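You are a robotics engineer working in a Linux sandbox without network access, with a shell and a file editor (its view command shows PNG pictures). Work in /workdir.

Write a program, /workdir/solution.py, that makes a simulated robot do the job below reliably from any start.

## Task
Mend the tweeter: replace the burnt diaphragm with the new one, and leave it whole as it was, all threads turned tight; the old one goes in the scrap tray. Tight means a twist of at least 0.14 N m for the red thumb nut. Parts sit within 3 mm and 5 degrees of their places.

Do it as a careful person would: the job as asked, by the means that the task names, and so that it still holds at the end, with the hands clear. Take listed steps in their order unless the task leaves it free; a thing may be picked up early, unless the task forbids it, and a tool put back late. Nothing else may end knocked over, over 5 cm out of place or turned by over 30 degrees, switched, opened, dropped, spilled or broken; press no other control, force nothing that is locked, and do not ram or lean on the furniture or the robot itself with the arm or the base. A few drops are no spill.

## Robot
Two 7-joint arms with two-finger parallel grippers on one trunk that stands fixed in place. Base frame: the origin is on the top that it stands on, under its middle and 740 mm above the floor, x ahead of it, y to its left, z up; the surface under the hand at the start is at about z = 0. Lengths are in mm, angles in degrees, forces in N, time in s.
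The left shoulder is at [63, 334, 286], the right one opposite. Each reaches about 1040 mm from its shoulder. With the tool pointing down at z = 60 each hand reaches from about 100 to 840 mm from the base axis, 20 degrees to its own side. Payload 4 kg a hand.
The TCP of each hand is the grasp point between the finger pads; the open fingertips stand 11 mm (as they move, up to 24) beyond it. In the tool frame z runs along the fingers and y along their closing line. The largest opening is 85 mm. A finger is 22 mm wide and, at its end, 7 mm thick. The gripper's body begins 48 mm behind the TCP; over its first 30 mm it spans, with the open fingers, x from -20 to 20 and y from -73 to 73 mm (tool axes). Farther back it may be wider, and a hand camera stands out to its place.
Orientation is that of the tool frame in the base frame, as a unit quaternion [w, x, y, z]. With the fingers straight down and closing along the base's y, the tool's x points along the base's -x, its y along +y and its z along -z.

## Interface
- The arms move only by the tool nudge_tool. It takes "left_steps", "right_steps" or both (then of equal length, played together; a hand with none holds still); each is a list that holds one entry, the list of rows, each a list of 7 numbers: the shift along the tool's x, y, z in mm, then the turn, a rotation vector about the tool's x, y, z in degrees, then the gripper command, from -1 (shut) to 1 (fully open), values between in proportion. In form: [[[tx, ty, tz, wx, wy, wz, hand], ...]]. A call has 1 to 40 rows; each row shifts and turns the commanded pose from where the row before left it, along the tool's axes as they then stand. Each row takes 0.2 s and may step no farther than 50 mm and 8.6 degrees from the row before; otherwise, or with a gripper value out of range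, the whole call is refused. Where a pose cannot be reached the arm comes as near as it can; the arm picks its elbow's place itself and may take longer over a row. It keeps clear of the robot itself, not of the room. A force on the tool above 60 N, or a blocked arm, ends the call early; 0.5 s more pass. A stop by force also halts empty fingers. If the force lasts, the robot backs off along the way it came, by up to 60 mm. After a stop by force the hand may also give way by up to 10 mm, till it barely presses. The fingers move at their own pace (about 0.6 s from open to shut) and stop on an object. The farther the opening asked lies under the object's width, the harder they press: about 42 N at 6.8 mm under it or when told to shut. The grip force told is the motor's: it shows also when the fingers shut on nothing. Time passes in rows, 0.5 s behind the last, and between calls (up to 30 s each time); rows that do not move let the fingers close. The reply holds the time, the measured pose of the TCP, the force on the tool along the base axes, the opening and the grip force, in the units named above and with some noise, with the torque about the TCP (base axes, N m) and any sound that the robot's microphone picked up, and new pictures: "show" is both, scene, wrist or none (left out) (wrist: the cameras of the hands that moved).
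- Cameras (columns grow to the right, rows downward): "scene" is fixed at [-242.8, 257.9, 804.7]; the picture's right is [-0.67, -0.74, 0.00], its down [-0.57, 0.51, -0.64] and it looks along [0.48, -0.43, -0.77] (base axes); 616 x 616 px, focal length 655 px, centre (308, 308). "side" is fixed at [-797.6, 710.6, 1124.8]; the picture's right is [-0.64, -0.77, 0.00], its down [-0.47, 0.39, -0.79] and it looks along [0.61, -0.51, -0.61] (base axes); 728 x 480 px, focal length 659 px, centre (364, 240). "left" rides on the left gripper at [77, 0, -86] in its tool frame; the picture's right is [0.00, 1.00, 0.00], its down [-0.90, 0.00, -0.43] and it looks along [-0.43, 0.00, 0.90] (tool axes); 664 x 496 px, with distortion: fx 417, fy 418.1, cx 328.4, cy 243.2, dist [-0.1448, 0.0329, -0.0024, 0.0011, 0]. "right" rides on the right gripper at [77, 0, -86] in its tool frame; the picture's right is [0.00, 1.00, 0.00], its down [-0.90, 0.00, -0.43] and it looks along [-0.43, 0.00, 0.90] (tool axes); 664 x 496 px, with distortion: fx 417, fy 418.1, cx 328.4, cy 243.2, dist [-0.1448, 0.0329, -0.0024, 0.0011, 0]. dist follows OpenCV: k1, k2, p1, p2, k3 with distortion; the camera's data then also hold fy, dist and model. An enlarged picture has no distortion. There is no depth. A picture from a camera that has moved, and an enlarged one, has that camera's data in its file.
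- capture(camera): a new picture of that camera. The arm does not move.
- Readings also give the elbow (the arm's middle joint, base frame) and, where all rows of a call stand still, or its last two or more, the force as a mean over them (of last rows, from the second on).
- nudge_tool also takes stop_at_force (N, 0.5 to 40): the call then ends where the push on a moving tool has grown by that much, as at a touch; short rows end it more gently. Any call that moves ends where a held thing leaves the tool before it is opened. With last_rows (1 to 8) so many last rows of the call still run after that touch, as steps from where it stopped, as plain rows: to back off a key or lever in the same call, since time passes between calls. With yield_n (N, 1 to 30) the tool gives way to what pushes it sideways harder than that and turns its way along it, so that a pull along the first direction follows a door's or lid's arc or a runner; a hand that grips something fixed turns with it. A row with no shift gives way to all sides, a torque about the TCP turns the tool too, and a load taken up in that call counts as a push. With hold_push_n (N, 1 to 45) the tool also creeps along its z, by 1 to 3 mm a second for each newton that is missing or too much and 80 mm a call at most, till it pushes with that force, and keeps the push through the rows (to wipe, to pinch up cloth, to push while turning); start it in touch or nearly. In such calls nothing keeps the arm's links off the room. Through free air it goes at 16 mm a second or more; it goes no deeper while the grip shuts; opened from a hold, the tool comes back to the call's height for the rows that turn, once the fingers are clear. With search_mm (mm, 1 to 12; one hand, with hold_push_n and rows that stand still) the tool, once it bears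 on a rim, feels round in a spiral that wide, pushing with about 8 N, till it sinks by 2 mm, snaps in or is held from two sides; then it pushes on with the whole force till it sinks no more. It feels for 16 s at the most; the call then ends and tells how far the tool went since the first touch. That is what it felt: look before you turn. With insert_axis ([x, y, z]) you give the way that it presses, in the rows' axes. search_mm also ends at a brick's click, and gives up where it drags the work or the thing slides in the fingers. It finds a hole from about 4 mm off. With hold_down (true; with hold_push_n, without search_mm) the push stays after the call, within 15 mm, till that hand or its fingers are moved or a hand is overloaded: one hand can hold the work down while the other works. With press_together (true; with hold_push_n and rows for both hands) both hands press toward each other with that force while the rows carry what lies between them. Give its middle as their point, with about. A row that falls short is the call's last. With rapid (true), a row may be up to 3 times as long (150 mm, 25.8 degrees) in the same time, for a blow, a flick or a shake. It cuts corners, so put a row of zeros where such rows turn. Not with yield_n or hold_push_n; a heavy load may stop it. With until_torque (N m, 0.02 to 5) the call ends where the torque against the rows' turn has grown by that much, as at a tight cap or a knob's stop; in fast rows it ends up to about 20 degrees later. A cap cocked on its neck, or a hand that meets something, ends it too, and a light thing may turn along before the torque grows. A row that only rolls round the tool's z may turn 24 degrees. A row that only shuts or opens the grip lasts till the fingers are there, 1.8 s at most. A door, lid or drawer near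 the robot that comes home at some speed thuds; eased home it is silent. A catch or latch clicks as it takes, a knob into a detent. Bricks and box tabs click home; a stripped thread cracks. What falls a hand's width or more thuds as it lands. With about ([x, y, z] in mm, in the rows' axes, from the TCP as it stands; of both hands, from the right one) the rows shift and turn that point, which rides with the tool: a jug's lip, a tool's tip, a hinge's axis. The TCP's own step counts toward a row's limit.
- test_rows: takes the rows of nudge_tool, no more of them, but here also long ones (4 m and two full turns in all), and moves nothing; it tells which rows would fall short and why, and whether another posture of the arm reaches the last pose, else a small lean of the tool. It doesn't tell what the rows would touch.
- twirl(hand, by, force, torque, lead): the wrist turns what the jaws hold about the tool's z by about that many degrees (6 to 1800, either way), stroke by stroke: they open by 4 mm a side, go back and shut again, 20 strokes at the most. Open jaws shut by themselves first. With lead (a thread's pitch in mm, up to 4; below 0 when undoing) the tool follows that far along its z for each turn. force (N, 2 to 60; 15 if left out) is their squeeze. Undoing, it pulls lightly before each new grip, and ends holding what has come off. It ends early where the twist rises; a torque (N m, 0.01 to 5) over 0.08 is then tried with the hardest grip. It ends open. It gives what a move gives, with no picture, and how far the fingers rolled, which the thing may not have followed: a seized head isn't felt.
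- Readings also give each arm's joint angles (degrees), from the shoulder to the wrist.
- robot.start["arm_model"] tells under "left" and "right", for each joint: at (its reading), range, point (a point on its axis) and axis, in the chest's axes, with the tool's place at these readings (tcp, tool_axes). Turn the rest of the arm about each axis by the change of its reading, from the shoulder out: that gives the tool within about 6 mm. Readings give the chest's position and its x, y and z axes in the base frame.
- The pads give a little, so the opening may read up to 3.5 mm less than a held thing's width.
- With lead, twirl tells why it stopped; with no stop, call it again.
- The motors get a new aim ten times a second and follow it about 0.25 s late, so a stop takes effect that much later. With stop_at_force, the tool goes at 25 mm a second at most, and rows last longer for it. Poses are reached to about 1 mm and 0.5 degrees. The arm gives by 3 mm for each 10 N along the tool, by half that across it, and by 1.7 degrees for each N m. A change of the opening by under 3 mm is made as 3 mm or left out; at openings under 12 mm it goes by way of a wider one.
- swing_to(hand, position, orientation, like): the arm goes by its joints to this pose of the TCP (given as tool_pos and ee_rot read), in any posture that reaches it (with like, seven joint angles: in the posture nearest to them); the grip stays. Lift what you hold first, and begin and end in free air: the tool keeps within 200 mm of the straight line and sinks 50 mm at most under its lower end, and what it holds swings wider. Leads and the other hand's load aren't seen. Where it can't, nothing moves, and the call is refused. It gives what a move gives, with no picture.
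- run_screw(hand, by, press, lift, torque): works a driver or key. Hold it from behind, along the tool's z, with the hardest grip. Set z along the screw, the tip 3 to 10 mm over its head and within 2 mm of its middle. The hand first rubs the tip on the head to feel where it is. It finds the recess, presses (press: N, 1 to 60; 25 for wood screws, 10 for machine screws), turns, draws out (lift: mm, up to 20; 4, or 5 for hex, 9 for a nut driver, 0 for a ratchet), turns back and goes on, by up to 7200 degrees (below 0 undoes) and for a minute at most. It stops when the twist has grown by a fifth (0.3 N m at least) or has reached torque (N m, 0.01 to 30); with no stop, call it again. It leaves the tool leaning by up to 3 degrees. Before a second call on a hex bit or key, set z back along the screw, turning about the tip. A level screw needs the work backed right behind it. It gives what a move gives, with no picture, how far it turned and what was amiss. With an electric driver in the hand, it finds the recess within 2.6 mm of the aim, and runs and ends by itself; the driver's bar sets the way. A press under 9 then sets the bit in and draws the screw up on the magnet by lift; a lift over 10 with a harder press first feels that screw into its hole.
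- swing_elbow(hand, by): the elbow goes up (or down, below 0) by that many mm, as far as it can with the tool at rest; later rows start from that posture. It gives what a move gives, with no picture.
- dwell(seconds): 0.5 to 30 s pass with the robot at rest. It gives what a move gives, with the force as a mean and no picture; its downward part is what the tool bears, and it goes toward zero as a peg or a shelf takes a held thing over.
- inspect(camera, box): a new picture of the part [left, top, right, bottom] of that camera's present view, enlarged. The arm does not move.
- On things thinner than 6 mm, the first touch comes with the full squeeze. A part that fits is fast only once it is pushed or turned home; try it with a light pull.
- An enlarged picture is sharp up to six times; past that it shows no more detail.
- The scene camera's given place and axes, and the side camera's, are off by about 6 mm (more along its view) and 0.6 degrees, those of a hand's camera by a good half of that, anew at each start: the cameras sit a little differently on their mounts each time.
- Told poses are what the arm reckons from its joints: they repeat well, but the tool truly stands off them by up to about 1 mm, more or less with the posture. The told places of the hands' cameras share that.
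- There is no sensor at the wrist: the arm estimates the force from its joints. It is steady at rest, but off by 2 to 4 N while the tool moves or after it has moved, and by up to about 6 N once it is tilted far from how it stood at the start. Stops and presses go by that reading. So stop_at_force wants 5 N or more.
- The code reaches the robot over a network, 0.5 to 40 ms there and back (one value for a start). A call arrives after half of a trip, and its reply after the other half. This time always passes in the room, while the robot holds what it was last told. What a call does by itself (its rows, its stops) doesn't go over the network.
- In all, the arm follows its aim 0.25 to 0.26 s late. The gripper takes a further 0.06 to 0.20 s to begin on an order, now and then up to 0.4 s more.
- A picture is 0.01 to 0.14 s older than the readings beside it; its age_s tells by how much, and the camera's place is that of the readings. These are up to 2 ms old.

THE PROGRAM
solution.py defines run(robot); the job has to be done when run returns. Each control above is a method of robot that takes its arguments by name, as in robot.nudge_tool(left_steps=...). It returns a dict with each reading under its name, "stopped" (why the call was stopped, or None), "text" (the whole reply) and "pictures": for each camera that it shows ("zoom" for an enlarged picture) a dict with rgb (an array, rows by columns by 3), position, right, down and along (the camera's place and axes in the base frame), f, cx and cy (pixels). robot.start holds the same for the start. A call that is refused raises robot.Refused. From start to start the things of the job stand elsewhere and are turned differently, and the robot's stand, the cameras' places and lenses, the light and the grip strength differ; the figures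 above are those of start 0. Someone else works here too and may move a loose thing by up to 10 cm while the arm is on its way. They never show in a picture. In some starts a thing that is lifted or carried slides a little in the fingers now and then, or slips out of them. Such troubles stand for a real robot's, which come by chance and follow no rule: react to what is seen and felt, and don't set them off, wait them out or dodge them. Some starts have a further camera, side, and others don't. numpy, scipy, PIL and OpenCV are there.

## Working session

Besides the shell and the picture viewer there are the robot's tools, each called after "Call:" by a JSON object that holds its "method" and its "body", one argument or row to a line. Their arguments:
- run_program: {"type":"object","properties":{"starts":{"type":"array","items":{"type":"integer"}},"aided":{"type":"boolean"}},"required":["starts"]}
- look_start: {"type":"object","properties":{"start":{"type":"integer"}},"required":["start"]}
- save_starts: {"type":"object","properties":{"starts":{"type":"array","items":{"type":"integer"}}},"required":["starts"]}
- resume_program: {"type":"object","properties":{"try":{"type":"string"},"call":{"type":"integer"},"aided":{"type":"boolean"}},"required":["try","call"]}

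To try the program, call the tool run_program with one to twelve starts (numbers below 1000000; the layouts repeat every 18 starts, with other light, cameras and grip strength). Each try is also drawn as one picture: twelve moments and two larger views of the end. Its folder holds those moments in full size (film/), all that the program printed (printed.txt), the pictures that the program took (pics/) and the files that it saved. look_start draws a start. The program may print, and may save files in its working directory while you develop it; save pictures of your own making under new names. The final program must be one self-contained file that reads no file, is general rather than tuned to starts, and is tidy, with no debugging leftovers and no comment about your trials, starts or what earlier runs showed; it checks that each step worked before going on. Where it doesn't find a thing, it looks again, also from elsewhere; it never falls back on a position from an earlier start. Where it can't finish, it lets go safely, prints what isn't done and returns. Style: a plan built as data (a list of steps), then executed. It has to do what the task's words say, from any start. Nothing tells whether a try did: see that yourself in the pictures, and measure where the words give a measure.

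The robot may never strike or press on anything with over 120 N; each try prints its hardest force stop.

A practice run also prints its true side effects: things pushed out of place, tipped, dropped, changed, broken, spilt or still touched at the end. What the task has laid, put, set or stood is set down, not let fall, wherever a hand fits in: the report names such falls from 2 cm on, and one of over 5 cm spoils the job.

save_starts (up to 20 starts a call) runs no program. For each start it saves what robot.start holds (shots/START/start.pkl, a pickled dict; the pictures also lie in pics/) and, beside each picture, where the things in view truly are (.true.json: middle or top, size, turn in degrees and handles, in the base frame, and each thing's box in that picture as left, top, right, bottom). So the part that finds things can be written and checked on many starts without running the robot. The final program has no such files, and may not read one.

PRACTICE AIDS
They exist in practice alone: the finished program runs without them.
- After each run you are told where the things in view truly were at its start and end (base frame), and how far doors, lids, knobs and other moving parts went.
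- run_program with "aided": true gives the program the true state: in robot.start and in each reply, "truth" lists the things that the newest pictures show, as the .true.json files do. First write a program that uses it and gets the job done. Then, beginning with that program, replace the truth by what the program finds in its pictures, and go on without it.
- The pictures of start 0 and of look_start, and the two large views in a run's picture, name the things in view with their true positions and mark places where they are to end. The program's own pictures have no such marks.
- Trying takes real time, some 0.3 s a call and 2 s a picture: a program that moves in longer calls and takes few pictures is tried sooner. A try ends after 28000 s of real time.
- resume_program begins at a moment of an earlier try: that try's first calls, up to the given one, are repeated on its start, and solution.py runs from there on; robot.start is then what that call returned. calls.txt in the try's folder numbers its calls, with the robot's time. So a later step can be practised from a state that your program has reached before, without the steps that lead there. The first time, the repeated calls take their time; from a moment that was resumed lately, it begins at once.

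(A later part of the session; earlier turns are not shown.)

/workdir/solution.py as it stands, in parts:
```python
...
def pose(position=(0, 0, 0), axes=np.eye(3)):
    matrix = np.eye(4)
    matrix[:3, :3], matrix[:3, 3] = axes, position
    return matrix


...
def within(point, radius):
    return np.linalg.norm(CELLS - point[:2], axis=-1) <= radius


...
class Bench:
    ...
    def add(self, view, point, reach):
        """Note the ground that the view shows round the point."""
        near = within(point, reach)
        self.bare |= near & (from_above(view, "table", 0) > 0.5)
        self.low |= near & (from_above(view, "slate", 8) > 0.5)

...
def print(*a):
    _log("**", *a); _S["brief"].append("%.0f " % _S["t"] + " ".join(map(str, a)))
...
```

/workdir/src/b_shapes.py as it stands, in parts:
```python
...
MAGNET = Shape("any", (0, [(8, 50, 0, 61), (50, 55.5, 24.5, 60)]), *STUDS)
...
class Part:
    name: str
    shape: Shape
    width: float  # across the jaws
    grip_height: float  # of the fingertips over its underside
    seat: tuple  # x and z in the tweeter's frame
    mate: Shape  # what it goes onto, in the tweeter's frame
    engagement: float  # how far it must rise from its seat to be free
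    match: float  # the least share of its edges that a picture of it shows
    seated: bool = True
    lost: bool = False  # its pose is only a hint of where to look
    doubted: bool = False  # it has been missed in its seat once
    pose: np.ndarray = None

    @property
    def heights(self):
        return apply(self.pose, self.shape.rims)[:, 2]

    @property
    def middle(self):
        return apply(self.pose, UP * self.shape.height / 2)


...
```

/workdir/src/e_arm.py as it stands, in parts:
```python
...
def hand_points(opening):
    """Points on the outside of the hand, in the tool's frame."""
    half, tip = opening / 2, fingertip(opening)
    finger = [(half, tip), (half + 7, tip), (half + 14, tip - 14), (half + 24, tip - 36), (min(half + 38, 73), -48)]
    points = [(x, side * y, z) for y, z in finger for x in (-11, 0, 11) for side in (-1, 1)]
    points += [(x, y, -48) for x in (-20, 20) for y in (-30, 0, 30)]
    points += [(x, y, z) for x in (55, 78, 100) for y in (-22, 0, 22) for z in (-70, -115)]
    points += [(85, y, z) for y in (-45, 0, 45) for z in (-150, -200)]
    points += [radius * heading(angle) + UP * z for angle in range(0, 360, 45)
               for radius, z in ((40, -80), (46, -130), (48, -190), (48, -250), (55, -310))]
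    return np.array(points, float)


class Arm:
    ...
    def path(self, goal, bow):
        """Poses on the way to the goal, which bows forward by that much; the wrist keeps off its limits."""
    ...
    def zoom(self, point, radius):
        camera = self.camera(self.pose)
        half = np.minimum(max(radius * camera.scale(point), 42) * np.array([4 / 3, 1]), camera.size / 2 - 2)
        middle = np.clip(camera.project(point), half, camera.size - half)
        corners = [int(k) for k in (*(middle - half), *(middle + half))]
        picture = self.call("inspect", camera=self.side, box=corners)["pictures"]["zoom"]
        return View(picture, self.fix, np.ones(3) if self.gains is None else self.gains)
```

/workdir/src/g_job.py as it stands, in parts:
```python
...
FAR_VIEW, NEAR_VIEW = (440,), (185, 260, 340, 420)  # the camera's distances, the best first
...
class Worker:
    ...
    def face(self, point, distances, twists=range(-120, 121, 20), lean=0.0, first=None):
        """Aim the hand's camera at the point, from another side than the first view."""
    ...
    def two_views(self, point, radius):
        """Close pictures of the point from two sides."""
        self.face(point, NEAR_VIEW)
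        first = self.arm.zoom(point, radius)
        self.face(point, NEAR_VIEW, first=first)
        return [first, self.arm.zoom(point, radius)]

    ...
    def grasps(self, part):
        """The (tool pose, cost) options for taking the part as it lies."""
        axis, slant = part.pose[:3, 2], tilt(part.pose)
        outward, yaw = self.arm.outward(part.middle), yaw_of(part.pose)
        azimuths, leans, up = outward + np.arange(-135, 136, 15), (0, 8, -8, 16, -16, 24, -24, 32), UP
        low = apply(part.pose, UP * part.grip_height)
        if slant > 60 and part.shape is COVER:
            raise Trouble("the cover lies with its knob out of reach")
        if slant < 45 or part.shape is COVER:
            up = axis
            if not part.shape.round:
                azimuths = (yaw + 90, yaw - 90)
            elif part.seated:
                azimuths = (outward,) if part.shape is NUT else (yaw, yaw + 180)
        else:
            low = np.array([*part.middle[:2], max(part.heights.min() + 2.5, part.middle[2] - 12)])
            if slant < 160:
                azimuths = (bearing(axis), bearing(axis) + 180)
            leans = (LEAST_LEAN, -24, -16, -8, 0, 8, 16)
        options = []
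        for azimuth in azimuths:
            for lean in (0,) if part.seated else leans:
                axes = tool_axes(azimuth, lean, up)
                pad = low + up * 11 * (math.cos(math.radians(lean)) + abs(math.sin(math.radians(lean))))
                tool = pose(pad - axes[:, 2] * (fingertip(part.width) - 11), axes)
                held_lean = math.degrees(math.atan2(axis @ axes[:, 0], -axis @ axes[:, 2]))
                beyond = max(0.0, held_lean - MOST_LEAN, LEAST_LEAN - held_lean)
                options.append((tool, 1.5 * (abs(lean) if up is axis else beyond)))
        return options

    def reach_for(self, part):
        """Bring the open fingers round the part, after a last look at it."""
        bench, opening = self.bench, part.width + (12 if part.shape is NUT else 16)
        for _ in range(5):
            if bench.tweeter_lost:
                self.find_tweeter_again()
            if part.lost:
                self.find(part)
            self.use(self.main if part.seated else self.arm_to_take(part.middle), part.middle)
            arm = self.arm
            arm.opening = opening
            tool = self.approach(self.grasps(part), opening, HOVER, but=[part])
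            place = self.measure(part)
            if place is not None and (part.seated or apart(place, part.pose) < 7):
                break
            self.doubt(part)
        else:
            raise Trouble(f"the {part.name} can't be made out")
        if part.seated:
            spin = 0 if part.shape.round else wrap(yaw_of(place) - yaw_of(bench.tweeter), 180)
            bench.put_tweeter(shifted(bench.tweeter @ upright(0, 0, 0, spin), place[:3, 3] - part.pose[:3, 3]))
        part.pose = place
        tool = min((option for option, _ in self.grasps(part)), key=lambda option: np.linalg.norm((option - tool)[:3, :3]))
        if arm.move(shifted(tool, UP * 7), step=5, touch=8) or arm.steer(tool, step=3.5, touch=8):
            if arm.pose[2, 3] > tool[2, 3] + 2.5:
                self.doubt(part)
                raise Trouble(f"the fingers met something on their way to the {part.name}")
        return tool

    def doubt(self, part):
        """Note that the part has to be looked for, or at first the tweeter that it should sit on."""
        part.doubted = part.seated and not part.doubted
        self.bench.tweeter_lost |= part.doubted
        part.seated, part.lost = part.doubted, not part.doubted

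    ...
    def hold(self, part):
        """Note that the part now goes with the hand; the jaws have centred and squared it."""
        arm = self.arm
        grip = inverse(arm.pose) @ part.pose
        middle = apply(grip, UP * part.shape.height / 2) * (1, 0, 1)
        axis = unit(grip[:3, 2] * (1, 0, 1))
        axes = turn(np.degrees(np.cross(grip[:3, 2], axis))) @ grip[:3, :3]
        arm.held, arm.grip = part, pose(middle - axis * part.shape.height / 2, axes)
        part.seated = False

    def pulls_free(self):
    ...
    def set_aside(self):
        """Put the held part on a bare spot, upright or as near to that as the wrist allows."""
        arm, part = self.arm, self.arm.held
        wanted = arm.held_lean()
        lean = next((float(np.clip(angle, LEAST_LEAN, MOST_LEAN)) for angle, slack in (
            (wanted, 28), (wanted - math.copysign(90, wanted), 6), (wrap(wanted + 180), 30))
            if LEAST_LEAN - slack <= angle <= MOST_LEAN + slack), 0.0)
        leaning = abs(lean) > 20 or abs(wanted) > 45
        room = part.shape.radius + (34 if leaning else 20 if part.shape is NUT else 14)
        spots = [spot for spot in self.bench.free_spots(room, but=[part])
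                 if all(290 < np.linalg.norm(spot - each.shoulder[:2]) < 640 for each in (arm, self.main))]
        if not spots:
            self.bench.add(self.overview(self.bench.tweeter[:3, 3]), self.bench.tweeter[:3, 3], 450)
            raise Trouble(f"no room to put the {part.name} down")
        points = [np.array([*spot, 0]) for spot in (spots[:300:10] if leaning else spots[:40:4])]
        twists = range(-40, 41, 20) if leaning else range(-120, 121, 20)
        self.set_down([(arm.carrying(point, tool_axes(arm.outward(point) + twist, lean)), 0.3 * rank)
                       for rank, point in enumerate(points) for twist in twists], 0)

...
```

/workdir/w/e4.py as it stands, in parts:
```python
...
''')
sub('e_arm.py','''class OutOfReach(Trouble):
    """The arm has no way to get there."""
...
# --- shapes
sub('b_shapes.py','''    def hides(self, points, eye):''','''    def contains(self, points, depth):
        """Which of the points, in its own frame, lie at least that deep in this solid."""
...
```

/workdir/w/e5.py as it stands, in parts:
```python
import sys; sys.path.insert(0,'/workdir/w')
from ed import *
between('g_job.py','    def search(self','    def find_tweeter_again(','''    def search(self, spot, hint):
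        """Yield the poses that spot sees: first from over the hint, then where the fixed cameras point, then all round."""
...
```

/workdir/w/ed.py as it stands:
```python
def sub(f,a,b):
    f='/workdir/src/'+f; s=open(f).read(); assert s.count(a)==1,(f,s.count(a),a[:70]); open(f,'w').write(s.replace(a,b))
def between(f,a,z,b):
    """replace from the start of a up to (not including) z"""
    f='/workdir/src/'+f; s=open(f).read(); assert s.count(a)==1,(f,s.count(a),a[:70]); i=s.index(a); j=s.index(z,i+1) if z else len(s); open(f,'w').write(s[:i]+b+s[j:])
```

```bash
cd /workdir; cat src/c_view.py src/d_find.py
```

```text
# ---------------------------------------------------------------- pictures

class View:
    """A picture with its camera; fix corrects the camera's told place and axes, gains its colours."""

    def __init__(self, picture, fix=np.zeros(6), gains=np.ones(3)):
        self.picture = picture
        told = Rotation.from_matrix(np.array([picture[k] for k in ("right", "down", "along")], float).T).as_matrix()
        self.eye = np.asarray(picture["position"], float) + told @ fix[:3]
        self.axes = told @ turn(fix[3:])
        self.rgb = np.asarray(picture["rgb"], np.float32) / 255 * gains.astype(np.float32)
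        self.size = np.array(self.rgb.shape[1::-1])
        self.cache = {}

    def project(self, points):
        picture = self.picture
        local = (np.asarray(points, float) - self.eye) @ self.axes
        depth = np.maximum(local[..., 2], 1e-3)
        x, y = np.clip(local[..., 0] / depth, -1.5, 1.5), np.clip(local[..., 1] / depth, -1.5, 1.5)
        if picture.get("dist") is not None:
            k1, k2, p1, p2, k3 = picture["dist"]
            r2 = x * x + y * y
            radial = 1 + r2 * (k1 + r2 * (k2 + r2 * k3))
            x, y = (x * radial + 2 * p1 * x * y + p2 * (r2 + 2 * x * x),
                    y * radial + 2 * p2 * x * y + p1 * (r2 + 2 * y * y))
        fy = picture.get("fy") or picture["f"]
        return np.stack([picture["cx"] + picture["f"] * x, picture["cy"] + fy * y], -1) - 0.5

    def inside(self, pixels, margin=0):
        return ((pixels >= margin) & (pixels <= self.size - 1 - margin)).all(-1)

    def scale(self, point):
        """Pixels for each mm at that point."""
        return self.picture["f"] / max((point - self.eye) @ self.axes[:, 2], 1.0)

    def mask(self, colour):
        if " or " in colour:
            return np.maximum(*map(self.mask, colour.split(" or ")))
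        if colour not in self.cache:
            hue, saturation, value = cv2.split(cv2.cvtColor(cv2.GaussianBlur(self.rgb, (0, 0), 0.7), cv2.COLOR_RGB2HSV))
            middle, spread, palest, fullest, darkest, brightest = COLOURS[colour]
            self.cache[colour] = ((abs(wrap(hue - middle)) <= spread) & (saturation >= palest) & (saturation <= fullest)
                                  & (value >= darkest) & (value <= brightest)).astype(np.float32)
        return self.cache[colour]

    def gradients(self):
        """The picture's slopes along its columns and rows, in Lab colours."""
        if "gradients" not in self.cache:
            lab = cv2.GaussianBlur(cv2.cvtColor(self.rgb.clip(0, 1), cv2.COLOR_RGB2Lab), (0, 0), 1.0)
            self.cache["gradients"] = [cv2.Scharr(lab, -1, *order, scale=1 / 32) for order in ((1, 0), (0, 1))]
        return self.cache["gradients"]

    def edge_strength(self, pixels, normals, colour):
        """How strong an edge runs through each pixel, across its normal and next to the given colour."""
        if ("near", colour) not in self.cache:
            self.cache["near", colour] = cv2.GaussianBlur(cv2.dilate(self.mask(colour), np.ones((7, 7))), (0, 0), 1.0)
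        by_column, by_row = (sample(slope, pixels) for slope in self.gradients())
        across = np.linalg.norm(by_column * normals[..., :1] + by_row * normals[..., 1:], axis=-1)
        along = np.linalg.norm(by_row * normals[..., :1] - by_column * normals[..., 1:], axis=-1)
        return np.maximum(across - along, 0) * sample(self.cache["near", colour], pixels)


# Hue and its spread, least and most saturation, least and most brightness, with the table's colour made WOOD.
WOOD = np.array([0.76, 0.655, 0.53])
COLOURS = {
    "any": (0, 180, 0, 1, 0, 99),
    "table": (32, 9, 0.21, 0.5, 0.42, 99),
    "red": (1, 13, 0.32, 1, 0.12, 99),
    "yellow": (46, 8, 0.45, 1, 0.25, 99),
    "blue": (216, 18, 0.28, 1, 0.1, 99),
    "copper": (21, 7, 0.62, 1, 0.25, 99),
    "slate": (200, 40, 0.03, 0.28, 0.3, 99),
    "grey": (0, 180, 0, 0.15, 0.25, 99),
    "dark": (0, 180, 0, 0.6, 0, 0.36),
}


def sample(image, pixels):
    pixels = np.asarray(pixels, np.float32)
    return cv2.remap(image, pixels[..., 0], pixels[..., 1], cv2.INTER_LINEAR, borderValue=0)


# ---------------------------------------------------------------- fitting a shape to its edges

EDGE = 1.2
WIDE_REACHES = (2.5, 1.8, 1.2, 0.8, 0.5)


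def shown_edges(shape, place, view, others):
    """The shape's edge points that the view shows past the other (shape, pose) pairs, with their normals."""
    points, tangents = shape.outline(apply(inverse(place), view.eye))
    world = apply(place, points)
    pixels = view.project(world)
    shown = view.inside(pixels, 3)
    for other, other_place in others:
        back = inverse(other_place)
        shown &= ~other.hides(apply(back, world), apply(back, view.eye))
    along = unit(view.project(apply(place, points + 0.1 * tangents)) - pixels)
    return points[shown], np.c_[-along[:, 1], along[:, 0]][shown]


def sweep(shape, place, views, shifts, yaws=(0,), others=()):
    """The pose, among the given shifts and turns about the part's axis, whose edges match the pictures best."""
    best, best_score = place, -1.0
    for yaw in sorted(yaws, key=abs):
        trial = place @ upright(0, 0, 0, yaw)
        scores = np.zeros(len(shifts))
        for view in views:
            points, normals = shown_edges(shape, trial, view, others)
            if len(points) >= 10:
                pixels = view.project(apply(trial, points)[None] + shifts[:, None])
                strength = view.edge_strength(pixels, normals[None], shape.colour)
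                scores += (strength / (strength + 2 * EDGE)).mean(1)
        if scores.max() > best_score + 1e-3:
            best, best_score = shifted(trial, shifts[scores.argmax()]), scores.max()
    return best


def grid(reach, step, u=(1, 0, 0), v=(0, 1, 0)):
    a, b = (k.reshape(-1, 1) for k in np.meshgrid(*[np.arange(-reach, reach + step / 2, step)] * 2))
    return (a * u + b * v)[np.hypot(a, b)[:, 0] <= reach + step / 2]


def layered(shifts, direction, depths):
    return np.vstack([shifts + depth * direction for depth in depths])


def refine(shape, place, views, slack, frame=np.eye(3), others=(), reaches=(1.6, 1.0, 0.6, 0.4)):
    """Pull the shape onto the nearest edges. slack tells how far it may shift along and turn about the frame's axes.

    Returns the pose and the share of its edges that were found where it puts them.
    """
    slack = np.maximum(slack, 1e-3)
    middle = apply(place, UP * shape.height / 2)

    def moved(change):
        spin = turn(frame @ change[3:])
        return pose(middle + frame @ change[:3] + spin @ (place[:3, 3] - middle), spin @ place[:3, :3])

    change, found = np.zeros(6), []
    for reach in reaches:
        rows, misses, weights, found = [], [], [], []
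        for view in views:
            points, normals = shown_edges(shape, moved(change), view, others)
            if len(points) < 10:
                continue
            scale = view.scale(middle)
            pixels = view.project(apply(moved(change), points))
            offsets = np.linspace(-1, 1, 25) * max(1.5 * reach * scale, 2.0)
            strength = view.edge_strength(pixels[:, None] + offsets[:, None] * normals[:, None], normals[:, None],
                                          shape.colour)
            before, here, after = strength[:, :-2], strength[:, 1:-1], strength[:, 2:]
            peaks = np.where((here >= before) & (here > after), here / (here + 2 * EDGE), 0)
            index = np.arange(len(points)), (peaks * np.exp(-(offsets[1:-1] / offsets[-1]) ** 2)).argmax(1)
            bend = np.minimum(before[index] - 2 * here[index] + after[index], -1e-6)
            offset = offsets[1:-1][index[1]] + (offsets[1] - offsets[0]) * (before[index] - after[index]) / (2 * bend)
            clear = (peaks[index] > 0) & (here[index] > EDGE / 2)
            rows.append(np.array([((view.project(apply(moved(change + step), points)) - pixels) * normals).sum(1)
                                  for step in 0.1 * np.eye(6)]).T / (0.1 * scale))
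            misses.append(np.where(clear, offset / scale, 0))
            weights.append(clear * peaks[index])
            found.append(clear & (abs(offset) < max(0.45 * scale, 1.0)))
        if not rows:
            return place, 0.0
        rows, misses, weights = np.vstack(rows), np.concatenate(misses), np.concatenate(weights)
        step = np.zeros(6)
        for _ in range(6):
            robust = weights / (1 + ((misses - rows @ step) / (0.5 * reach)) ** 2) ** 2
            step = np.linalg.solve(rows.T @ (rows * robust[:, None]) + np.diag(slack ** -2.0),
                                   rows.T @ (robust * misses) - change / slack ** 2)
        change = change + step
    return moved(change), float(np.concatenate(found).mean())


def blob_middle(shape, near, views, twins):
    """Where near that point the views agree on a patch of the shape's colour and size, away from its twins."""
    points = layered(grid(24, 2) + (*near[:2], 0), UP, np.arange(4, 105, 2))
    scores = np.ones(len(points))
    for twin in twins:
        scores *= np.linalg.norm(points - twin, axis=1) > 1.5 * shape.radius
    for view in views:
        size = shape.layers[shape.layers[:, 0] == 0, 4].max() * view.scale(near) / 4
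        small = cv2.resize(view.mask(shape.colour), None, fx=0.25, fy=0.25, interpolation=cv2.INTER_AREA)
        disc = cv2.getStructuringElement(cv2.MORPH_ELLIPSE, (2 * int(0.9 * size) + 1,) * 2)
        filled = cv2.morphologyEx(small, cv2.MORPH_CLOSE, disc, borderValue=0)
        patch = cv2.GaussianBlur(filled, (0, 0), 0.7 * size) - cv2.GaussianBlur(filled, (0, 0), 1.4 * size)
        scores *= np.maximum(sample(patch, (view.project(points)[:, None] - 1.5) / 4)[:, 0], 0)
    return points[scores.argmax()]


def shown_share(shape, place, views, others):
    """How many of the shape's edge points the views show, and what share of them the other things leave in sight."""
    shown, whole = (sum(len(shown_edges(shape, place, view, solids)[0]) for view in views) for solids in (others, ()))
    return shown, shown / max(whole, 1)


def has_room(shape, place, others):
    """Whether the shape can lie there without reaching into the table or into the other things."""
    rims = apply(place, shape.rims)
    return rims[:, 2].min() > -3 and not any(
        other.contains(apply(inverse(other_place), rims), 2.5).mean() > 0.02 for other, other_place in others)


def fit_lying(shape, near, seat, views, others):
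    """The pose of a part that rests near that point: in its seat, upright, leaning, on its side or upside down."""
    centre, body = UP * shape.height / 2, Shape(shape.colour, shape.columns[0])
    twins = [apply(place, centre) for other, place in others if other is shape]
    blob, flat = blob_middle(shape, near, views, twins), np.array([*near[:2], 4 + shape.height / 2])
    guesses = [(flat, 0, 1, 12), (flat, 180, 1, 12)] + [(blob, slant, count, 6) for slant, count in (
        (0, 1), (15, 6), (32, 8), (60, 10), (90, 12), (148, 8), (165, 6), (180, 1))]
    if np.linalg.norm(near[:2] - seat[:2, 3]) < MAGNET.radius + 10:
        atop = np.array([*near[:2], PLATE + 10 + shape.height / 2])
        guesses += [(apply(seat, centre), 0, 1, 6), (atop, 0, 1, 15), (atop, 10, 6, 15), (atop, 20, 10, 15), (atop, 180, 1, 15)]
    step = max(1.5, body.radius / 20)
    best, best_match, best_merit = seat, 0.0, -math.inf
    for middle, slant, count, reach in guesses:
        shifts = layered(grid(reach * step, step), UP, np.arange(-5, 6) * step)
        for direction in np.arange(count) * 360 / count:
            axes = turn(heading(direction) * slant)
            place = sweep(body, pose(middle - axes @ centre, axes), views, shifts, others=others)
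            place, match = refine(body, place, views, (4, 4, 4, 12, 12, 0), axes, others, WIDE_REACHES)
            if not shape.round and match > 0.25:
                place = sweep(shape, place, views, np.zeros((1, 3)), range(-90, 90, 3), others)
                place, match = refine(shape, place, views, (4, 4, 4, 8, 8, 8), axes, others, WIDE_REACHES)
            shown, in_sight = shown_share(shape, place, views, others)
            merit = shown * (match - 0.3 - 0.003 * min(tilt(place), 15))
            if merit > best_merit and in_sight > 0.35 and has_room(shape, place, others) and all(
                    np.linalg.norm(apply(place, centre) - twin) > shape.height for twin in twins):
                best, best_match, best_merit = place, match, merit
    return best, best_match


def fit_held(shape, place, view, frame):
    """The pose of a part between the fingers of a tool with these axes; it may have slid along them or swung."""
    spin, yaws = (0, (0,)) if shape.round else (3, range(-9, 10, 3))
    along, across, centre = frame[:, 0], frame[:, 1], UP * shape.height / 2
    slid = sweep(shape, place, [view], layered(np.arange(-9, 9.1, 0.5)[:, None] * along, across, (-1, 0, 1)), yaws)
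    fits = [(*refine(shape, start, [view], (3, 1, 0.1, 0.1, 0.1, spin), frame), doubt)
            for start, doubt in ((place, 0.0), (slid, 0.02))]
    shifts = layered(grid(9, 0.9, along, frame[:, 2]), across, (-1.2, 0, 1.2))
    for pitch in range(-24, 25, 8):
        axes = turn(across * pitch) @ place[:3, :3]
        start = sweep(shape, pose(apply(place, centre) - axes @ centre, axes), [view], shifts, yaws)
        fits.append((*refine(shape, start, [view], (4, 2, 4, 5, 6, spin), frame, reaches=WIDE_REACHES), 0.08))
    return max(fits, key=lambda fit: fit[1] - fit[2])[:2]


def calibrate(sightings):
    """The fix of a hand camera that makes its sightings (view, pose) of the nut pair agree, and the tweeter's pose."""
    nuts = np.array([(side * STUD_RADIUS, 0, NUT_SEAT + NUT.height) for side in (1, -1)])
    seen = [(apply(place, nuts) - view.eye) @ view.axes for view, place in sightings]
    told = [View(view.picture) for view, _ in sightings]

    def misses(guess):
        fix, world = guess[:6], apply(upright(guess[6], guess[7], 0, guess[8]), nuts)
        errors = [(((world - view.eye) @ view.axes - fix[:3]) @ turn(fix[3:]) - local) / (0.3, 0.3, 0.7)
                  for view, local in zip(told, seen)]
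        return np.concatenate([np.ravel(errors), fix / (3, 3, 5, 0.35, 0.35, 0.35)])

    last = sightings[-1][1]
    result = least_squares(misses, [0] * 6 + [*last[:2, 3], yaw_of(last)])
    return result.x[:6], upright(*result.x[6:8], 0, result.x[8]), float(abs(result.fun[:-6]).max())


# ---------------------------------------------------------------- spotting things by their colours

CELL = 3.0
CELLS = np.stack(np.meshgrid(np.arange(-120, 1000, CELL), np.arange(-800, 800, CELL), indexing="ij"), -1)
TRAY_SIZE = np.array([150.0, 120.0, 30.0])


def cell_of(point):
    index = np.rint((np.asarray(point)[..., :2] - CELLS[0, 0]) / CELL).astype(int).clip(0, np.array(CELLS.shape[:2]) - 1)
    return index[..., 0], index[..., 1]


def within(point, radius):
    return np.linalg.norm(CELLS - point[:2], axis=-1) <= radius


def from_above(view, colour, z):
    """Where the view shows that colour, mapped onto the level z."""
    if ("level", z) not in view.cache:
        view.cache["level", z] = view.project(np.dstack([CELLS, np.full(CELLS.shape[:2], z)])).astype(np.float32)
    return sample(view.mask(colour), view.cache["level", z])


def white_balance(picture):
    """The gains that give the table top, the commonest warm colour ahead of the robot, the colour WOOD."""
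    view = View(picture)
    ahead = CELLS[(abs(CELLS[..., 0] - 350) < 300) & (abs(CELLS[..., 1]) < 400)]
    pixels = view.project(np.c_[ahead, np.zeros(len(ahead))])
    columns, rows = np.rint(pixels[view.inside(pixels)]).astype(int).T
    colours = view.rgb[rows, columns]
    red, green, blue = colours.T
    warm = colours[(red > 0.3) & (green < red) & (blue < green) & (blue < 0.82 * red) & (green > 0.66 * red)]
    if len(warm) < 300:
        return np.ones(3)
    return WOOD / np.median(warm[warm[:, 0] >= np.percentile(warm[:, 0], 30)], axis=0)


def share(image, kernel):
    kernel = np.asarray(kernel, np.float32)
    return cv2.filter2D(image, -1, kernel / kernel.sum(), borderType=cv2.BORDER_CONSTANT)


def offsets_to(reach):
    steps = np.arange(-math.ceil(reach / CELL), math.ceil(reach / CELL) + 1) * CELL
    return np.stack(np.meshgrid(steps, steps, indexing="ij"), -1)


def band(inner, outer, middle=(0, 0)):
    radii = np.linalg.norm(offsets_to(outer + np.linalg.norm(middle)) - middle, axis=-1)
    return (radii >= inner) & (radii <= outer)


def box(size, yaw):
    local = offsets_to(np.hypot(*size[:2]) / 2 + 25) @ turn(UP * yaw)[:2, :2]
    return (abs(local) - size[:2] / 2).max(-1)


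def best_places(scores, z, yaws=(0,), count=5, least=0.0):
    """The (score, pose) pairs at the highest peaks of a stack of maps, one map for each yaw."""
    scores = np.reshape(scores, (len(yaws), *CELLS.shape[:2]))
    top, found = scores.max(0), []
    while len(found) < count and top.max() > least:
        index = np.unravel_index(top.argmax(), top.shape)
        found.append((float(top[index]), upright(*CELLS[index], z, yaws[scores[:, index[0], index[1]].argmax()])))
        top[within(CELLS[index], 20)] = 0
    return found


def surroundings(view, radius, known=False):
    """How much of what lies round each place is table, board or known ground rather than, say, printed paper."""
    ground = np.maximum(from_above(view, "table", 0), from_above(view, "slate", 0))
    return share(np.maximum(ground, np.float32(known)), band(radius + 10, radius + 45))


def spot_tweeter(view):
    red = share(from_above(view, "red", 88), band(0, 7))
    body = share(from_above(view, "grey", 78), band(0, 33)) * surroundings(view, 61)
    yaws = np.arange(0, 180, 6)
    scores = []
    for yaw in yaws:
        dx, dy = np.rint(heading(yaw)[:2] * STUD_RADIUS / CELL).astype(int)
        scores.append(body * np.minimum(np.roll(red, (dx, dy), (0, 1)), np.roll(red, (-dx, -dy), (0, 1))))
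    return best_places(scores, 0, yaws, least=0.1)


def spot_tray(view):
    evidence = from_above(view, "red", 28) - from_above(view, "table", 28)
    yaws = np.arange(0, 180, 4)
    edges = [box(TRAY_SIZE, yaw) for yaw in yaws]
    scores = [share(evidence, edge <= 0) - 0.5 * share(evidence, (edge > 0) & (edge < 20)) for edge in edges]
    return best_places(scores, 0, yaws, count=1, least=0.55)


def spot_magnet(view):
    table = from_above(view, "table", 50)
    scores = (1 - share(table, band(0, 55))) * share(np.maximum(table, from_above(view, "slate", 50)), band(66, 85))
    return best_places(scores * (1 - share(from_above(view, "red", 50), band(0, 55))), 0, least=0.35)


def spot_part(view, shape, z, ground):
    """Where a part of that shape may lie, either way up, with its underside at z."""
    outer = shape.layers[shape.layers[:, 0] == 0, 4].max()
    inner = {RING: 21, NEW_DIAPHRAGM: 20}.get(shape, 0)
    colour = from_above(view, shape.colour, z + min(0.85 * shape.height, 22))
    scores = share(cv2.dilate(colour, np.ones((2, 2))), band(inner, outer)) - share(colour, band(outer + 8, outer + 17))
    return best_places(scores * np.interp(surroundings(view, outer, ground), (0.35, 0.7), (0, 1)), z, least=0.25)
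```

```bash
cd /workdir; cat src/z_dev.py; cat w/drop.py; cat w/lg; ls runs | tail -30
```

```text
# ================================================================ DEV ONLY
import time as _time, traceback as _tb, sys as _sys, builtins as _b
np.set_printoptions(precision=1, suppress=True, linewidth=220)
_LOG = open("log.txt", "w", buffering=1)
_S = {"t": 0.0, "truth": {}, "n": 0, "brief": [], "pic": 0}
def _log(*a): _b.print("%6.1f #%d" % (_S["t"], _S["n"]), *a, file=_LOG)
def print(*a):
    _log("**", *a); _S["brief"].append("%.0f " % _S["t"] + " ".join(map(str, a)))
def _p(m): return "None" if m is None else "%s yaw %.1f tilt %.1f" % (m[:3, 3].round(2).tolist(), yaw_of(m), tilt(m))
def _true(*names):
    for k, v in _S["truth"].items():
        if any(n in k for n in names):
            for t in v: _log("      TRUE", k, t.get("centre", t.get("top")), t.get("yaw"), t.get("tilt"), t.get("foot_top_z"))
class _Spy:
    def __init__(s, robot): s.r = robot; s.start = robot.start; s.Refused = robot.Refused
    def __getattr__(s, name):
        def f(**k):
            _S["n"] += 1
            o = getattr(s.r, name)(**k)
            _S["t"] = o.get("time", _S["t"])
            d = {}
            for t in o.get("truth") or (): d.setdefault(t["name"], []).append(t)
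            _S["truth"].update(d)
            h = k.get("hand") or ("left" if "left_steps" in k else "right" if "right_steps" in k else None)
            x = [l[:150] for l in o["text"].split("\n") if not l.startswith(("left_", "right_", "chest", "time", "stops so")) and "allow a turn" not in l and "row's line" not in l]
            if h and name != "test_rows":
                q = o[h + "_joint angles"]; rows = k.get(h + "_steps", [[]])[0]
                _log("   ", name[:5], h[0], len(rows), o[h + "_tool_pos"], "F", o[h + "_wrist_force"], "g", o[h + "_finger_gap"], o[h + "_grip_force"], "q", [round(a) for a in q], "TOUCH" if "row's line" in (o["stopped"] or "") else "", x or "")
            elif name == "test_rows" and "short" in o["text"]: _log("    test", o["text"][:160])
            elif o.get("pictures"): _log("    pic", name, k)
            return o
        return f
def _wrap(owner, name, before=None, after=None):
    g = globals(); f = g[name] if owner is None else getattr(owner, name)
    def w(*a, **k):
        t = _time.process_time()
        if before: before(*a, **k)
        r = f(*a, **k)
        if after: after(r, *a, **k)
        return r
    if owner is None: g[name] = w
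    else: setattr(owner, name, w)
_NAMES = {id(v): k for k, v in globals().items() if isinstance(v, Shape)}
_depth = [0]
def _ref(r, shape, *a, **k):
    if _depth[0] > 1: _depth[0] -= 1
    if _depth[0] != 1: _log("  refine", _NAMES.get(id(shape), "mate"), _p(r[0]), "match %.2f" % r[1])
_wrap(None, "refine", after=_ref)
def _fl0(*a, **k): _depth[0] = 1
def _fl1(r, shape, middle, *a): _depth[0] = 0; _log("  lying", _NAMES.get(id(shape)), "from", middle, _p(r[0]), "match %.2f" % r[1])
_wrap(None, "fit_lying", _fl0, _fl1)
_wrap(None, "calibrate", after=lambda r, s: _log("  calib", r[0].round(2).tolist(), _p(r[1]), "miss %.1f" % r[2]))
for _n in ("spot_tweeter", "spot_tray", "spot_magnet", "spot_part"):
    _wrap(None, _n, after=lambda r, *a, _n=_n: _log("  " + _n, [("%.2f" % s, p[:3, 3].round().tolist(), round(yaw_of(p))) for s, p in r]))
_KEY = {"first nut": "nut", "second nut": "nut", "cover": "cover", "clamp ring": "ring", "burnt diaphragm": "burnt", "new diaphragm": "new"}
for _n in ("measure", "examine", "check_seated"):
    _wrap(Repair, _n, lambda s, part, *a, _n=_n, **k: _log(" >" + _n, part.name, _p(part.pose)), lambda r, s, part, *a, **k: _true(_KEY[part.name]))
for _n in ("reach_for", "find", "pick_upright"):
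    _wrap(Repair, _n, lambda s, part, *a, _n=_n, **k: _log(" >" + _n, part.name))
_wrap(None, "fit_held", _fl0, lambda r, shape, *a: (_depth.__setitem__(0, 0), _log("  held", _NAMES.get(id(shape)), "match %.2f" % r[1])))
_wrap(Repair, "check_grip", lambda s: (0, _log(" >check_grip", _p(s.arm.grip @ pose(axes=DOWN)), "at", _p(s.arm.held.pose))), lambda r, s: (_depth.__setitem__(0, 0), _log("  grip", _p(s.arm.grip @ pose(axes=DOWN)), "lean %.1f" % s.arm.held_lean(), "at", _p(s.arm.held.pose)), _true(_KEY[s.arm.held.name])))
_wrap(Repair, "recover", lambda *a: _depth.__setitem__(0, 0))
_wrap(Repair, "line_up", after=lambda r, s, part, *a: (_log("  line_up", r[:3, 3].round(2).tolist(), "az %.1f" % azimuth_of(r)), _true("magnet", _KEY[part.name])))
_wrap(Repair, "land", after=lambda r, s, *a: (print if abs(r) > 2.8 else _log)("    land %.2f" % r))
_wrap(Repair, "lower", after=lambda r, *a, **k: _log("  lower %.2f" % r))
_wrap(Repair, "pulls_free", after=lambda r, s: _log("  pull", r))
_wrap(Repair, "stroke_ends", after=lambda r, *a: _log("  ends", r))
_wrap(Repair, "set_aside", lambda s: _log(" >set_aside"))
_wrap(Repair, "approach", after=lambda g, s, *a, **k: _log("  approach", s.arm.side, g[:3, 3], "twist %.0f lean %.0f" % (s.arm.twist(g), tilt(g @ pose(axes=DOWN)))))
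_wrap(Repair, "let_go", lambda s: _log("  let_go", s.arm.held.name, _p(s.arm.held.pose)))
def _map(s, name):
    h = np.maximum(s.bench.heights(), s.bench.robot)
    im = cv2.applyColorMap(np.uint8(np.clip(h, 0, 255)), cv2.COLORMAP_JET); im[(h == 0) & s.bench.bare] = (150, 180, 200); im[(h == 0) & ~s.bench.bare] = (120, 120, 120)
    cv2.imwrite(name, im[::-1, ::-1])
_run = run
def run(robot):
    t0 = _time.time(); keep = []
    _wrap(Repair, "__init__", after=lambda r, s, *a: keep.append(s))
    _wrap(Repair, "set_aside", after=lambda r, s: _map(s, "map.png"))
    try: _run(_Spy(robot))
    except Exception: print(_tb.format_exc()[-900:])
    _b.print("\n".join(l for l in _S["brief"] if not l.split()[1].endswith(".") or l is _S["brief"][-1])[-1500:])
    _b.print("sim %.0f wall %.0f cpu %.0f calls %d" % (_S["t"], _time.time() - t0, _time.process_time(), _S["n"]))


# ---- DEV: let parts fall on purpose, to practise the recovery
_DROP = {"rng": None, "done": set(), "step": None, "p": 0.13}
_wrap(None, "carry_out", lambda r, step: _DROP.update(step=step.title))
_move = Arm.move
def _dropping(s, *goals, **k):
    if _DROP["rng"] is None: _DROP["rng"] = np.random.default_rng(int(np.asarray(s.lens["rgb"], np.int64).sum()))
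    rng = _DROP["rng"]
    if s.held and not k.get("touch") and _DROP["step"] not in _DROP["done"] and np.linalg.norm((goals[-1] - s.aim)[:3, 3]) > 9 and rng.random() < _DROP["p"]:
        _DROP["done"].add(_DROP["step"])
        rows = s.rows(goals, k.get("step", 30.0)); rows = rows[:min(36, rng.integers(1, len(rows) + 1))]
        shut, wide = rows[-1][6], min(1.0, 2 * (s.held.width + 10) / WIDEST - 1)
        rows[-1][6] = wide
        rows += [[0] * 6 + [wide]] * 2 + [[0] * 6 + [shut]]
        s.note(s.call("nudge_tool", **{f"{s.side}_steps": [rows]}))
        for row in rows: s.aim = s.aim @ pose(row[:3], turn(row[3:6]))
        part, s.held = s.held, None
        part.lost = True
        raise Trouble(f"DROPPED {part.name} at {part.middle.round().tolist()}")
    return _move(s, *goals, **k)
Arm.move = _dropping
_wrap(Repair, "examine", after=lambda r, s, part, *a: r and print("    found", part.middle.round().tolist(), "tilt %.0f" % tilt(part.pose), "seated" if part.seated else ""))
#!/bin/bash
# lg RUN t0 t1 [all]
awk -v a=$2 -v b=$3 '$1>=a && $1<=b' /workdir/runs/$1/log.txt | if [ -z "$4" ]; then grep -v "    nudge\|    pic\|    test"; else grep -v "    pic"; fi | sed 's/  */ /g; s/, /,/g; s/ q \[[^]]*\]//' | cut -c1-${W:-170}
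012_start43
012_start45
012_start46
012_start47
012_start50
012_start52
013_start100
013_start101
013_start102
013_start103
013_start104
013_start105
013_start106
013_start107
013_start108
013_start109
013_start110
013_start111
014_start112
014_start113
014_start114
014_start115
014_start116
014_start117
014_start118
014_start119
014_start120
014_start121
014_start122
014_start123
```

```bash
cd /workdir; W=200 w/lg 014_start114 825 860 all | head -60; ls runs/014_start114 runs/014_start114/film; grep -i leaflet -r runs/014_start114/*.txt | head -5 | cut -c1-300
```

```text
 839.6 #430 nudge l 36 [223.3,287.1,328.9] F [0.2,0.3,-1.1] g 85.3 0.0 
 839.6 #430 approach left [222.3 287.2 328.5] twist -102 lean 25
 839.6 #431 spot_part [('0.64',[72.0,331.0,0.0],0),('0.41',[81.0,313.0,0.0],0),('0.39',[435.0,151.0,0.0],0),('0.37',[93.0,331.0,0.0],0),('0.36',[486.0,301.0,0.0],0)]
 839.6 #431 spot_part [('0.66',[84.0,325.0,66.0],0),('0.51',[408.0,163.0,66.0],0),('0.46',[102.0,316.0,66.0],0),('0.41',[84.0,304.0,66.0],0),('0.39',[63.0,328.0,66.0],0)]
 839.6 #431 >examine cover [161.65,-68.38,128.1] yaw 109.0 tilt 0.0
 846.3 #433 nudge l 27 [409.7,154.6,91.4] F [0.1,0.7,-0.1] g 85.3 0.1 
 846.3 #433 approach left [408.5 156.5 91.1] twist 41 lean 12
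 850.6 #436 nudge l 17 [418.4,167.9,92.6] F [-0.7,-0.1,-0.5] g 85.3 0.0 
 850.6 #436 approach left [418.4 169.4 91.8] twist -61 lean 12
 850.6 #437 lying COVER from [435. 151. 8.] [442.86,128.18,38.83] yaw 52.5 tilt 175.2 match 0.21
 850.6 #437 TRUE tweeter cover [2.0,-114.0,19.0] -54.0 180 [0.0,38.0]
 850.6 #437 ** the cover is nowhere to be seen
 857.5 #438 nudge l 1 [418.4,168.1,92.8] F [-0.3,-0.1,-0.6] g 85.3 0.0 
 858.7 #439 nudge l 3 [418.7,167.8,138.0] F [-0.8,1.3,-0.8] g 85.3 0.1 
 858.7 #439 >pick_upright cover
 858.7 #439 >reach_for cover
 858.7 #439 >find cover
 858.7 #439 >examine cover [161.65,-68.38,128.1] yaw 109.0 tilt 0.0
 858.7 #440 test left hand would fall short: row 9,10,11,12,13,14,15,16,17 (row 9: joint 1 at its end (1 is at the shoulder); short by 6.0 mm and 0.0 degrees; another po
 858.7 #441 test left hand would fall short: row 13,14,15,16,17,18,19,20,21,22,23 (row 13: joint 1 at its end (1 is at the shoulder); short by 9.0 mm and 1.0 degrees; 
 858.7 #442 test left hand would fall short: row 19,20,21,22,23,24,25,26,27,28,29,30,31 (row 19: joint 1 at its end (1 is at the shoulder); short by 10.0 mm and 0.0 
 858.7 #443 test left hand would fall short: row 9,10,11,12,13,14,15,16,17 (row 9: joint 1 at its end (1 is at the shoulder); short by 7.0 mm and 1.0 degrees; another po
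 858.7 #444 test left hand would fall short: row 13,14,15,16,17,18,19,20,21,22,23 (row 13: joint 1 at its end (1 is at the shoulder); short by 10.0 mm and 1.0 degrees;
 858.7 #445 test left hand would fall short: row 19,20,21,22,23,24,25,26,27,28,29,30,31 (row 19: joint 1 at its end (1 is at the shoulder); short by 12.0 mm and 1.0 
 858.7 #446 test left hand would fall short: row 9,10,11,12,13,14,15,16,17 (row 9: joint 1 at its end (1 is at the shoulder); short by 5.0 mm and 0.0 degrees; another po
 858.7 #447 test left hand would fall short: row 14,15,16,17,18,19,20,21,22,23,24 (row 14: joint 1 at its end (1 is at the shoulder); short by 8.0 mm and 1.0 degrees; 
 858.7 #448 test left hand would fall short: row 19,20,21,22,23,24,25,26,27,28,29,30,31 (row 19: joint 1 at its end (1 is at the shoulder); short by 9.0 mm and 1.0 d
 858.7 #449 test left hand would fall short: row 9,10,11,12,13,14,15,16,17,18 (row 9: joint 1 at its end (1 is at the shoulder); short by 9.0 mm and 1.0 degrees; anothe
 858.7 #450 test left hand would fall short: row 13,14,15,16,17,18,19,20,21,22,23 (row 13: joint 1 at its end (1 is at the shoulder); short by 13.0 mm and 1.0 degrees;
 858.7 #451 test left hand would fall short: row 19,20,21,22,23,24,25,26,27,28,29,30,31,32 (row 19: joint 1 at its end (1 is at the shoulder); short by 4.0 mm and 0
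 858.7 #452 test left hand would fall short: row 11,12,13,14,15,16,17,18,19,20,21 (row 11: joint 1 at its end (1 is at the shoulder); short by 18.0 mm and 3.0 degrees;
 858.7 #453 test left hand would fall short: row 13,14,15,16,17,18,19,20,21,22,23 (row 13: joint 1 at its end (1 is at the shoulder); short by 15.0 mm and 3.0 degrees;
 858.7 #454 test left hand would fall short: row 19,20,21,22,23,24,25,26,27,28,29,30,31,32 (row 19: joint 1 at its end (1 is at the shoulder); short by 9.0 mm and 1
 858.7 #455 test left hand would fall short: row 8,9,10,11,12,13,14,15,16,17,18 (row 8: joint 1 at its end (1 is at the shoulder); short by 6.0 mm and 0.0 degrees; ano
 858.7 #456 test left hand would fall short: row 12,13,14,15,16,17,18,19,20,21,22,23,24 (row 12: joint 1 at its end (1 is at the shoulder); short by 15.0 mm and 1.0 
 858.7 #457 test left hand would fall short: row 16,17,18,19,20,21,22,23,24,25,26,27,28,29,30,31,32 (row 16: joint 1 at its end (1 is at the shoulder); short by 
 858.7 #458 test left hand would fall short: row 9,10,11,12,13,14,15,16,17 (row 9: joint 1 at its end (1 is at the shoulder); short by 7.0 mm and 2.0 degrees; another po
 858.7 #459 test left hand would fall short: row 14,15,16,17,18,19,20,21,22,23,24 (row 14: joint 1 at its end (1 is at the shoulder); short by 11.0 mm and 2.0 degrees;
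 858.7 #460 test left hand would fall short: row 19,20,21,22,23,24,25,26,27,28,29,30,31 (row 19: joint 1 at its end (1 is at the shoulder); short by 13.0 mm and 2.0 
 858.7 #461 test left hand would fall short: row 11,12,13,14,15,16,17 (row 11: joint 1 at its end (1 is at the shoulder); short by 6.0 mm and 0.0 degrees; another posture 
 858.7 #462 test left hand would fall short: row 16,17,18,19,20,21,22,23 (row 16: joint 1 at its end (1 is at the shoulder); short by 7.0 mm and 0.0 degrees; another post
 858.7 #463 test left hand would fall short: row 24,25,26,27,28,29,30,31 (row 24: joint 1 at its end (1 is at the shoulder); short by 20.0 mm and 1.0 degrees; another pos
 858.7 #464 test left hand would fall short: row 11,12,13,14,15,16,17 (row 11: joint 1 at its end (1 is at the shoulder); short by 5.0 mm and 1.0 degrees; another posture 
 858.7 #465 test left hand would fall short: row 17,18,19,20,21,22,23 (row 17: joint 1 at its end (1 is at the shoulder); short by 19.0 mm and 2.0 degrees; another posture
 858.7 #466 test left hand would fall short: row 24,25,26,27,28,29,30,31 (row 24: joint 1 at its end (1 is at the shoulder); short by 17.0 mm and 2.0 degrees; another pos
 858.7 #467 test left hand would fall short: row 12,13,14,15,16 (row 12: joint 1 at its end (1 is at the shoulder); short by 8.0 mm and 0.0 degrees; another posture of the a
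 858.7 #468 test left hand would fall short: row 18,19,20,21,22 (row 18: joint 1 at its end (1 is at the shoulder); short by 11.0 mm and 0.0 degrees; another posture of the 
 858.7 #469 test left hand would fall short: row 27,28,29,30,31 (row 27: joint 1 at its end (1 is at the shoulder); short by 17.0 mm and 1.0 degrees; another posture of the 
 858.7 #470 test left hand would fall short: row 16,17,18,19,20,21,22,23,24,25,26,27 (row 16: joint 1 at its end (1 is at the shoulder); short by 8.0 mm and 2.0 degre
 858.7 #471 test left hand would fall short: row 18,19,20,21,22,23,24,25,26,27 (row 18: joint 1 at its end (1 is at the shoulder); short by 9.0 mm and 2.0 degrees; anot
 858.7 #472 test left hand would fall short: row 23,24,25,26,27,28,29,30,31,32 (row 23: joint 1 at its end (1 is at the shoulder); short by 10.0 mm and 1.0 degrees; ano
runs/014_start114:
calls.txt
film
film.png
log.txt
map.png
pics
printed.txt
solution.py

runs/014_start114/film:
00_0s.png
01_33s.png
02_65s.png
03_112s.png
04_167s.png
05_237s.png
06_349s.png
07_484s.png
08_668s.png
09_846s.png
10_1008s.png
11_1151s.png
```

View /workdir/runs/014_start114/map.png

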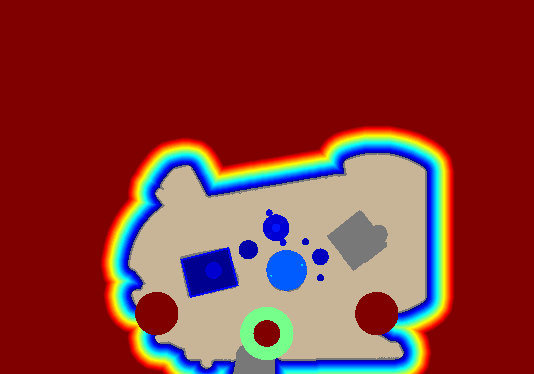

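View /workdir/runs/014_start114/film/09_846s.png

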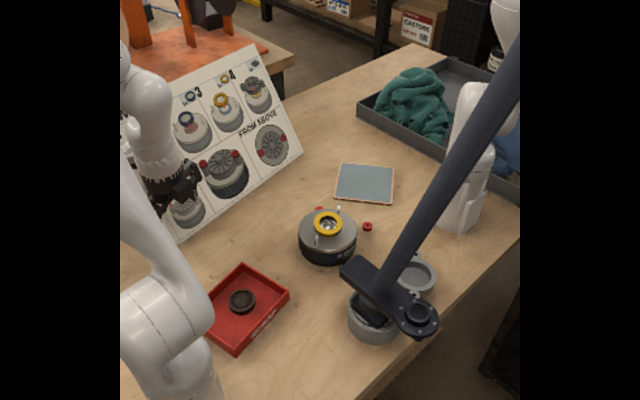

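```bash
cd /workdir; mkdir -p bak/v5 && cp src/* bak/v5/ && cat > w/e6.py <<'EOF'
import sys; sys.path.insert(0,'/workdir/w')
from ed import *
sub('e_arm.py', """    finger = [(half, tip), (half + 7, tip), (half + 14, tip - 14), (half + 24, tip - 36), (min(half + 38, 73), -48)]
""", """    finger = [(half, tip), (half + 7, tip), (half + 14, tip - 14), (half + 24, tip - 36), (half + 31, tip - 47),
              (min(half + 38, 73), -48)]
""")
sub('g_job.py', '''        """Close pictures of the point from two sides."""
        self.face(point, NEAR_VIEW)
        first = self.arm.zoom(point, radius)
        self.face(point, NEAR_VIEW, first=first)
''', '''        """Close pictures of the point from two sides, from higher up if something tall stands by it."""
        distances = NEAR_VIEW[2:] if self.bench.heights()[within(point, 50)].max() > 120 else NEAR_VIEW
        self.face(point, distances)
        first = self.arm.zoom(point, radius)
        self.face(point, distances, first=first)
''')
sub('g_job.py', """                 if all(290 < np.linalg.norm(spot - each.shoulder[:2]) < 640 for each in (arm, self.main))]
""", """                 if all(290 < np.linalg.norm(spot - each.shoulder[:2]) < 640 for each in (arm, self.main))
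                 and np.linalg.norm(spot - self.bench.tweeter[:2, 3]) > MAGNET.radius + room + 18 * leaning]
""")
sub('b_shapes.py', """    doubted: bool = False  # it has been missed in its seat once
""", """    doubted: bool = False  # it has been missed in its seat once
    balked: tuple = ()  # the tool's axes at which the fingers did not get down to it where it lies
""")
sub('g_job.py', """                options.append((tool, 1.5 * (abs(lean) if up is axis else beyond)))
""", """                failures = sum(np.linalg.norm(axes - failed) < 0.3 for failed in part.balked)
                options.append((tool, 1.5 * (abs(lean) if up is axis else beyond) + 45 * failures))
""")
sub('g_job.py', """            if arm.pose[2, 3] > tool[2, 3] + 2.5:
                self.doubt(part)
""", """            if arm.pose[2, 3] > tool[2, 3] + 2.5:
                part.balked += () if part.seated else (tool[:3, :3],)
                self.doubt(part)
""")
sub('g_job.py', """        arm.held, arm.grip = part, pose(middle - axis * part.shape.height / 2, axes)
        part.seated = False
""", """        arm.held, arm.grip = part, pose(middle - axis * part.shape.height / 2, axes)
        part.seated, part.balked = False, ()
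""")
EOF
python3 w/e6.py && w/build final && python3 -m pyflakes solution.py 2>&1 | head; awk 'length>125' solution.py | wc -l; grep -n "" solution.py | awk -F: 'length($0)>128' | cut -c1-60
```

```text
1662 solution.py
python3.13: No module named pyflakes
2
443:        guesses += [(apply(seat, centre), 0, 1, 6), (ato
976:                    self.travel(pose((*(each.shoulder + 
1188:        place = sweep(part.shape, part.pose, [view], gr
1472:            moved = apart(bench.tray, sightings[0][1]) 
1496:            askew = 0 if part.shape.round else yaw_of(b
```

```bash
cd /workdir; cat > w/unused.py <<'EOF'
import ast,re,collections
s=open('/workdir/solution.py').read(); t=ast.parse(s)
names=set()
for n in ast.walk(t):
    if isinstance(n,(ast.FunctionDef,ast.ClassDef)): names.add(n.name)
    if isinstance(n,ast.Name) and isinstance(n.ctx,ast.Store): names.add(n.id)
    if isinstance(n,ast.Attribute) and isinstance(n.ctx,ast.Store): names.add(n.attr)
    if isinstance(n,ast.alias): names.add(n.asname or n.name)
    if isinstance(n,ast.arg): names.add(n.arg)
loads=collections.Counter()
for n in ast.walk(t):
    if isinstance(n,ast.Name) and isinstance(n.ctx,ast.Load): loads[n.id]+=1
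    if isinstance(n,ast.Attribute) and isinstance(n.ctx,ast.Load): loads[n.attr]+=1
print('never loaded', [n for n in names if not loads[n]])
for f in ast.walk(t):
    if isinstance(f,ast.FunctionDef):
        st={n.id for n in ast.walk(f) if isinstance(n,ast.Name) and isinstance(n.ctx,ast.Store)}|{a.arg for a in ast.walk(f) if isinstance(a,ast.arg)}
        ld={n.id for n in ast.walk(f) if isinstance(n,ast.Name) and isinstance(n.ctx,ast.Load)}
        u=st-ld-{'_','self'}
        if u: print(f.name,u)
for i,l in enumerate(s.split('\n'),1):
    if len(l)>120: print(i,len(l),l.strip()[:150])
print(re.findall(r'open\(|truth|DEV|pickle|imwrite',s))
EOF
python3 w/unused.py
```

```text
never loaded ['run', '__init__', '_']
443 128 guesses += [(apply(seat, centre), 0, 1, 6), (atop, 0, 1, 15), (atop, 10, 6, 15), (atop, 20, 10, 15), (atop, 180, 1, 15)]
503 121 index = np.rint((np.asarray(point)[..., :2] - CELLS[0, 0]) / CELL).astype(int).clip(0, np.array(CELLS.shape[:2]) - 1)
794 121 """The tool's pose with these axes at which the held part's middle is over the point, its lowest edge as high."""
929 121 cost = np.linalg.norm(CELLS - self.tweeter[:2, 3], axis=-1) - 0.8 * margin + 6 * np.maximum(room + 12 - space, 0)
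976 125 self.travel(pose((*(each.shoulder + 330 * heading(each.sign * 25))[:2], 345), tool_axes(each.sign * 25)))
1021 123 """Poses that lead to the goal, no higher than it takes to clear what stands on the way; None if there are none."""
1087 123 """Yield the poses that spot sees: first from over the hint, then where the fixed cameras point, then all round."""
1093 121 return point[0] > 60 and np.linalg.norm((point - centre)[:2]) < WORK_AREA and not bench.robot[cell_of(point)]
1151 122 np.linalg.norm(view.project(apply(place, UP * 8)) - pixel) > 12 * view.scale(at) for at, pixel in sights)]
1188 125 place = sweep(part.shape, part.pose, [view], grid(reach, 0.6), (0,) if part.shape.round else range(-6, 7, 2), others)
1245 123 tool = min((option for option, _ in self.grasps(part)), key=lambda option: np.linalg.norm((option - tool)[:3, :3]))
1472 128 moved = apart(bench.tray, sightings[0][1]) > 9 or abs(wrap(yaw_of(inverse(bench.tray) @ sightings[0][1]), 180)) > 12
1496 124 askew = 0 if part.shape.round else yaw_of(bench.tweeter) - yaw_of(pose(axes=arm.level_axes(azimuth)) @ arm.grip)
[]
```

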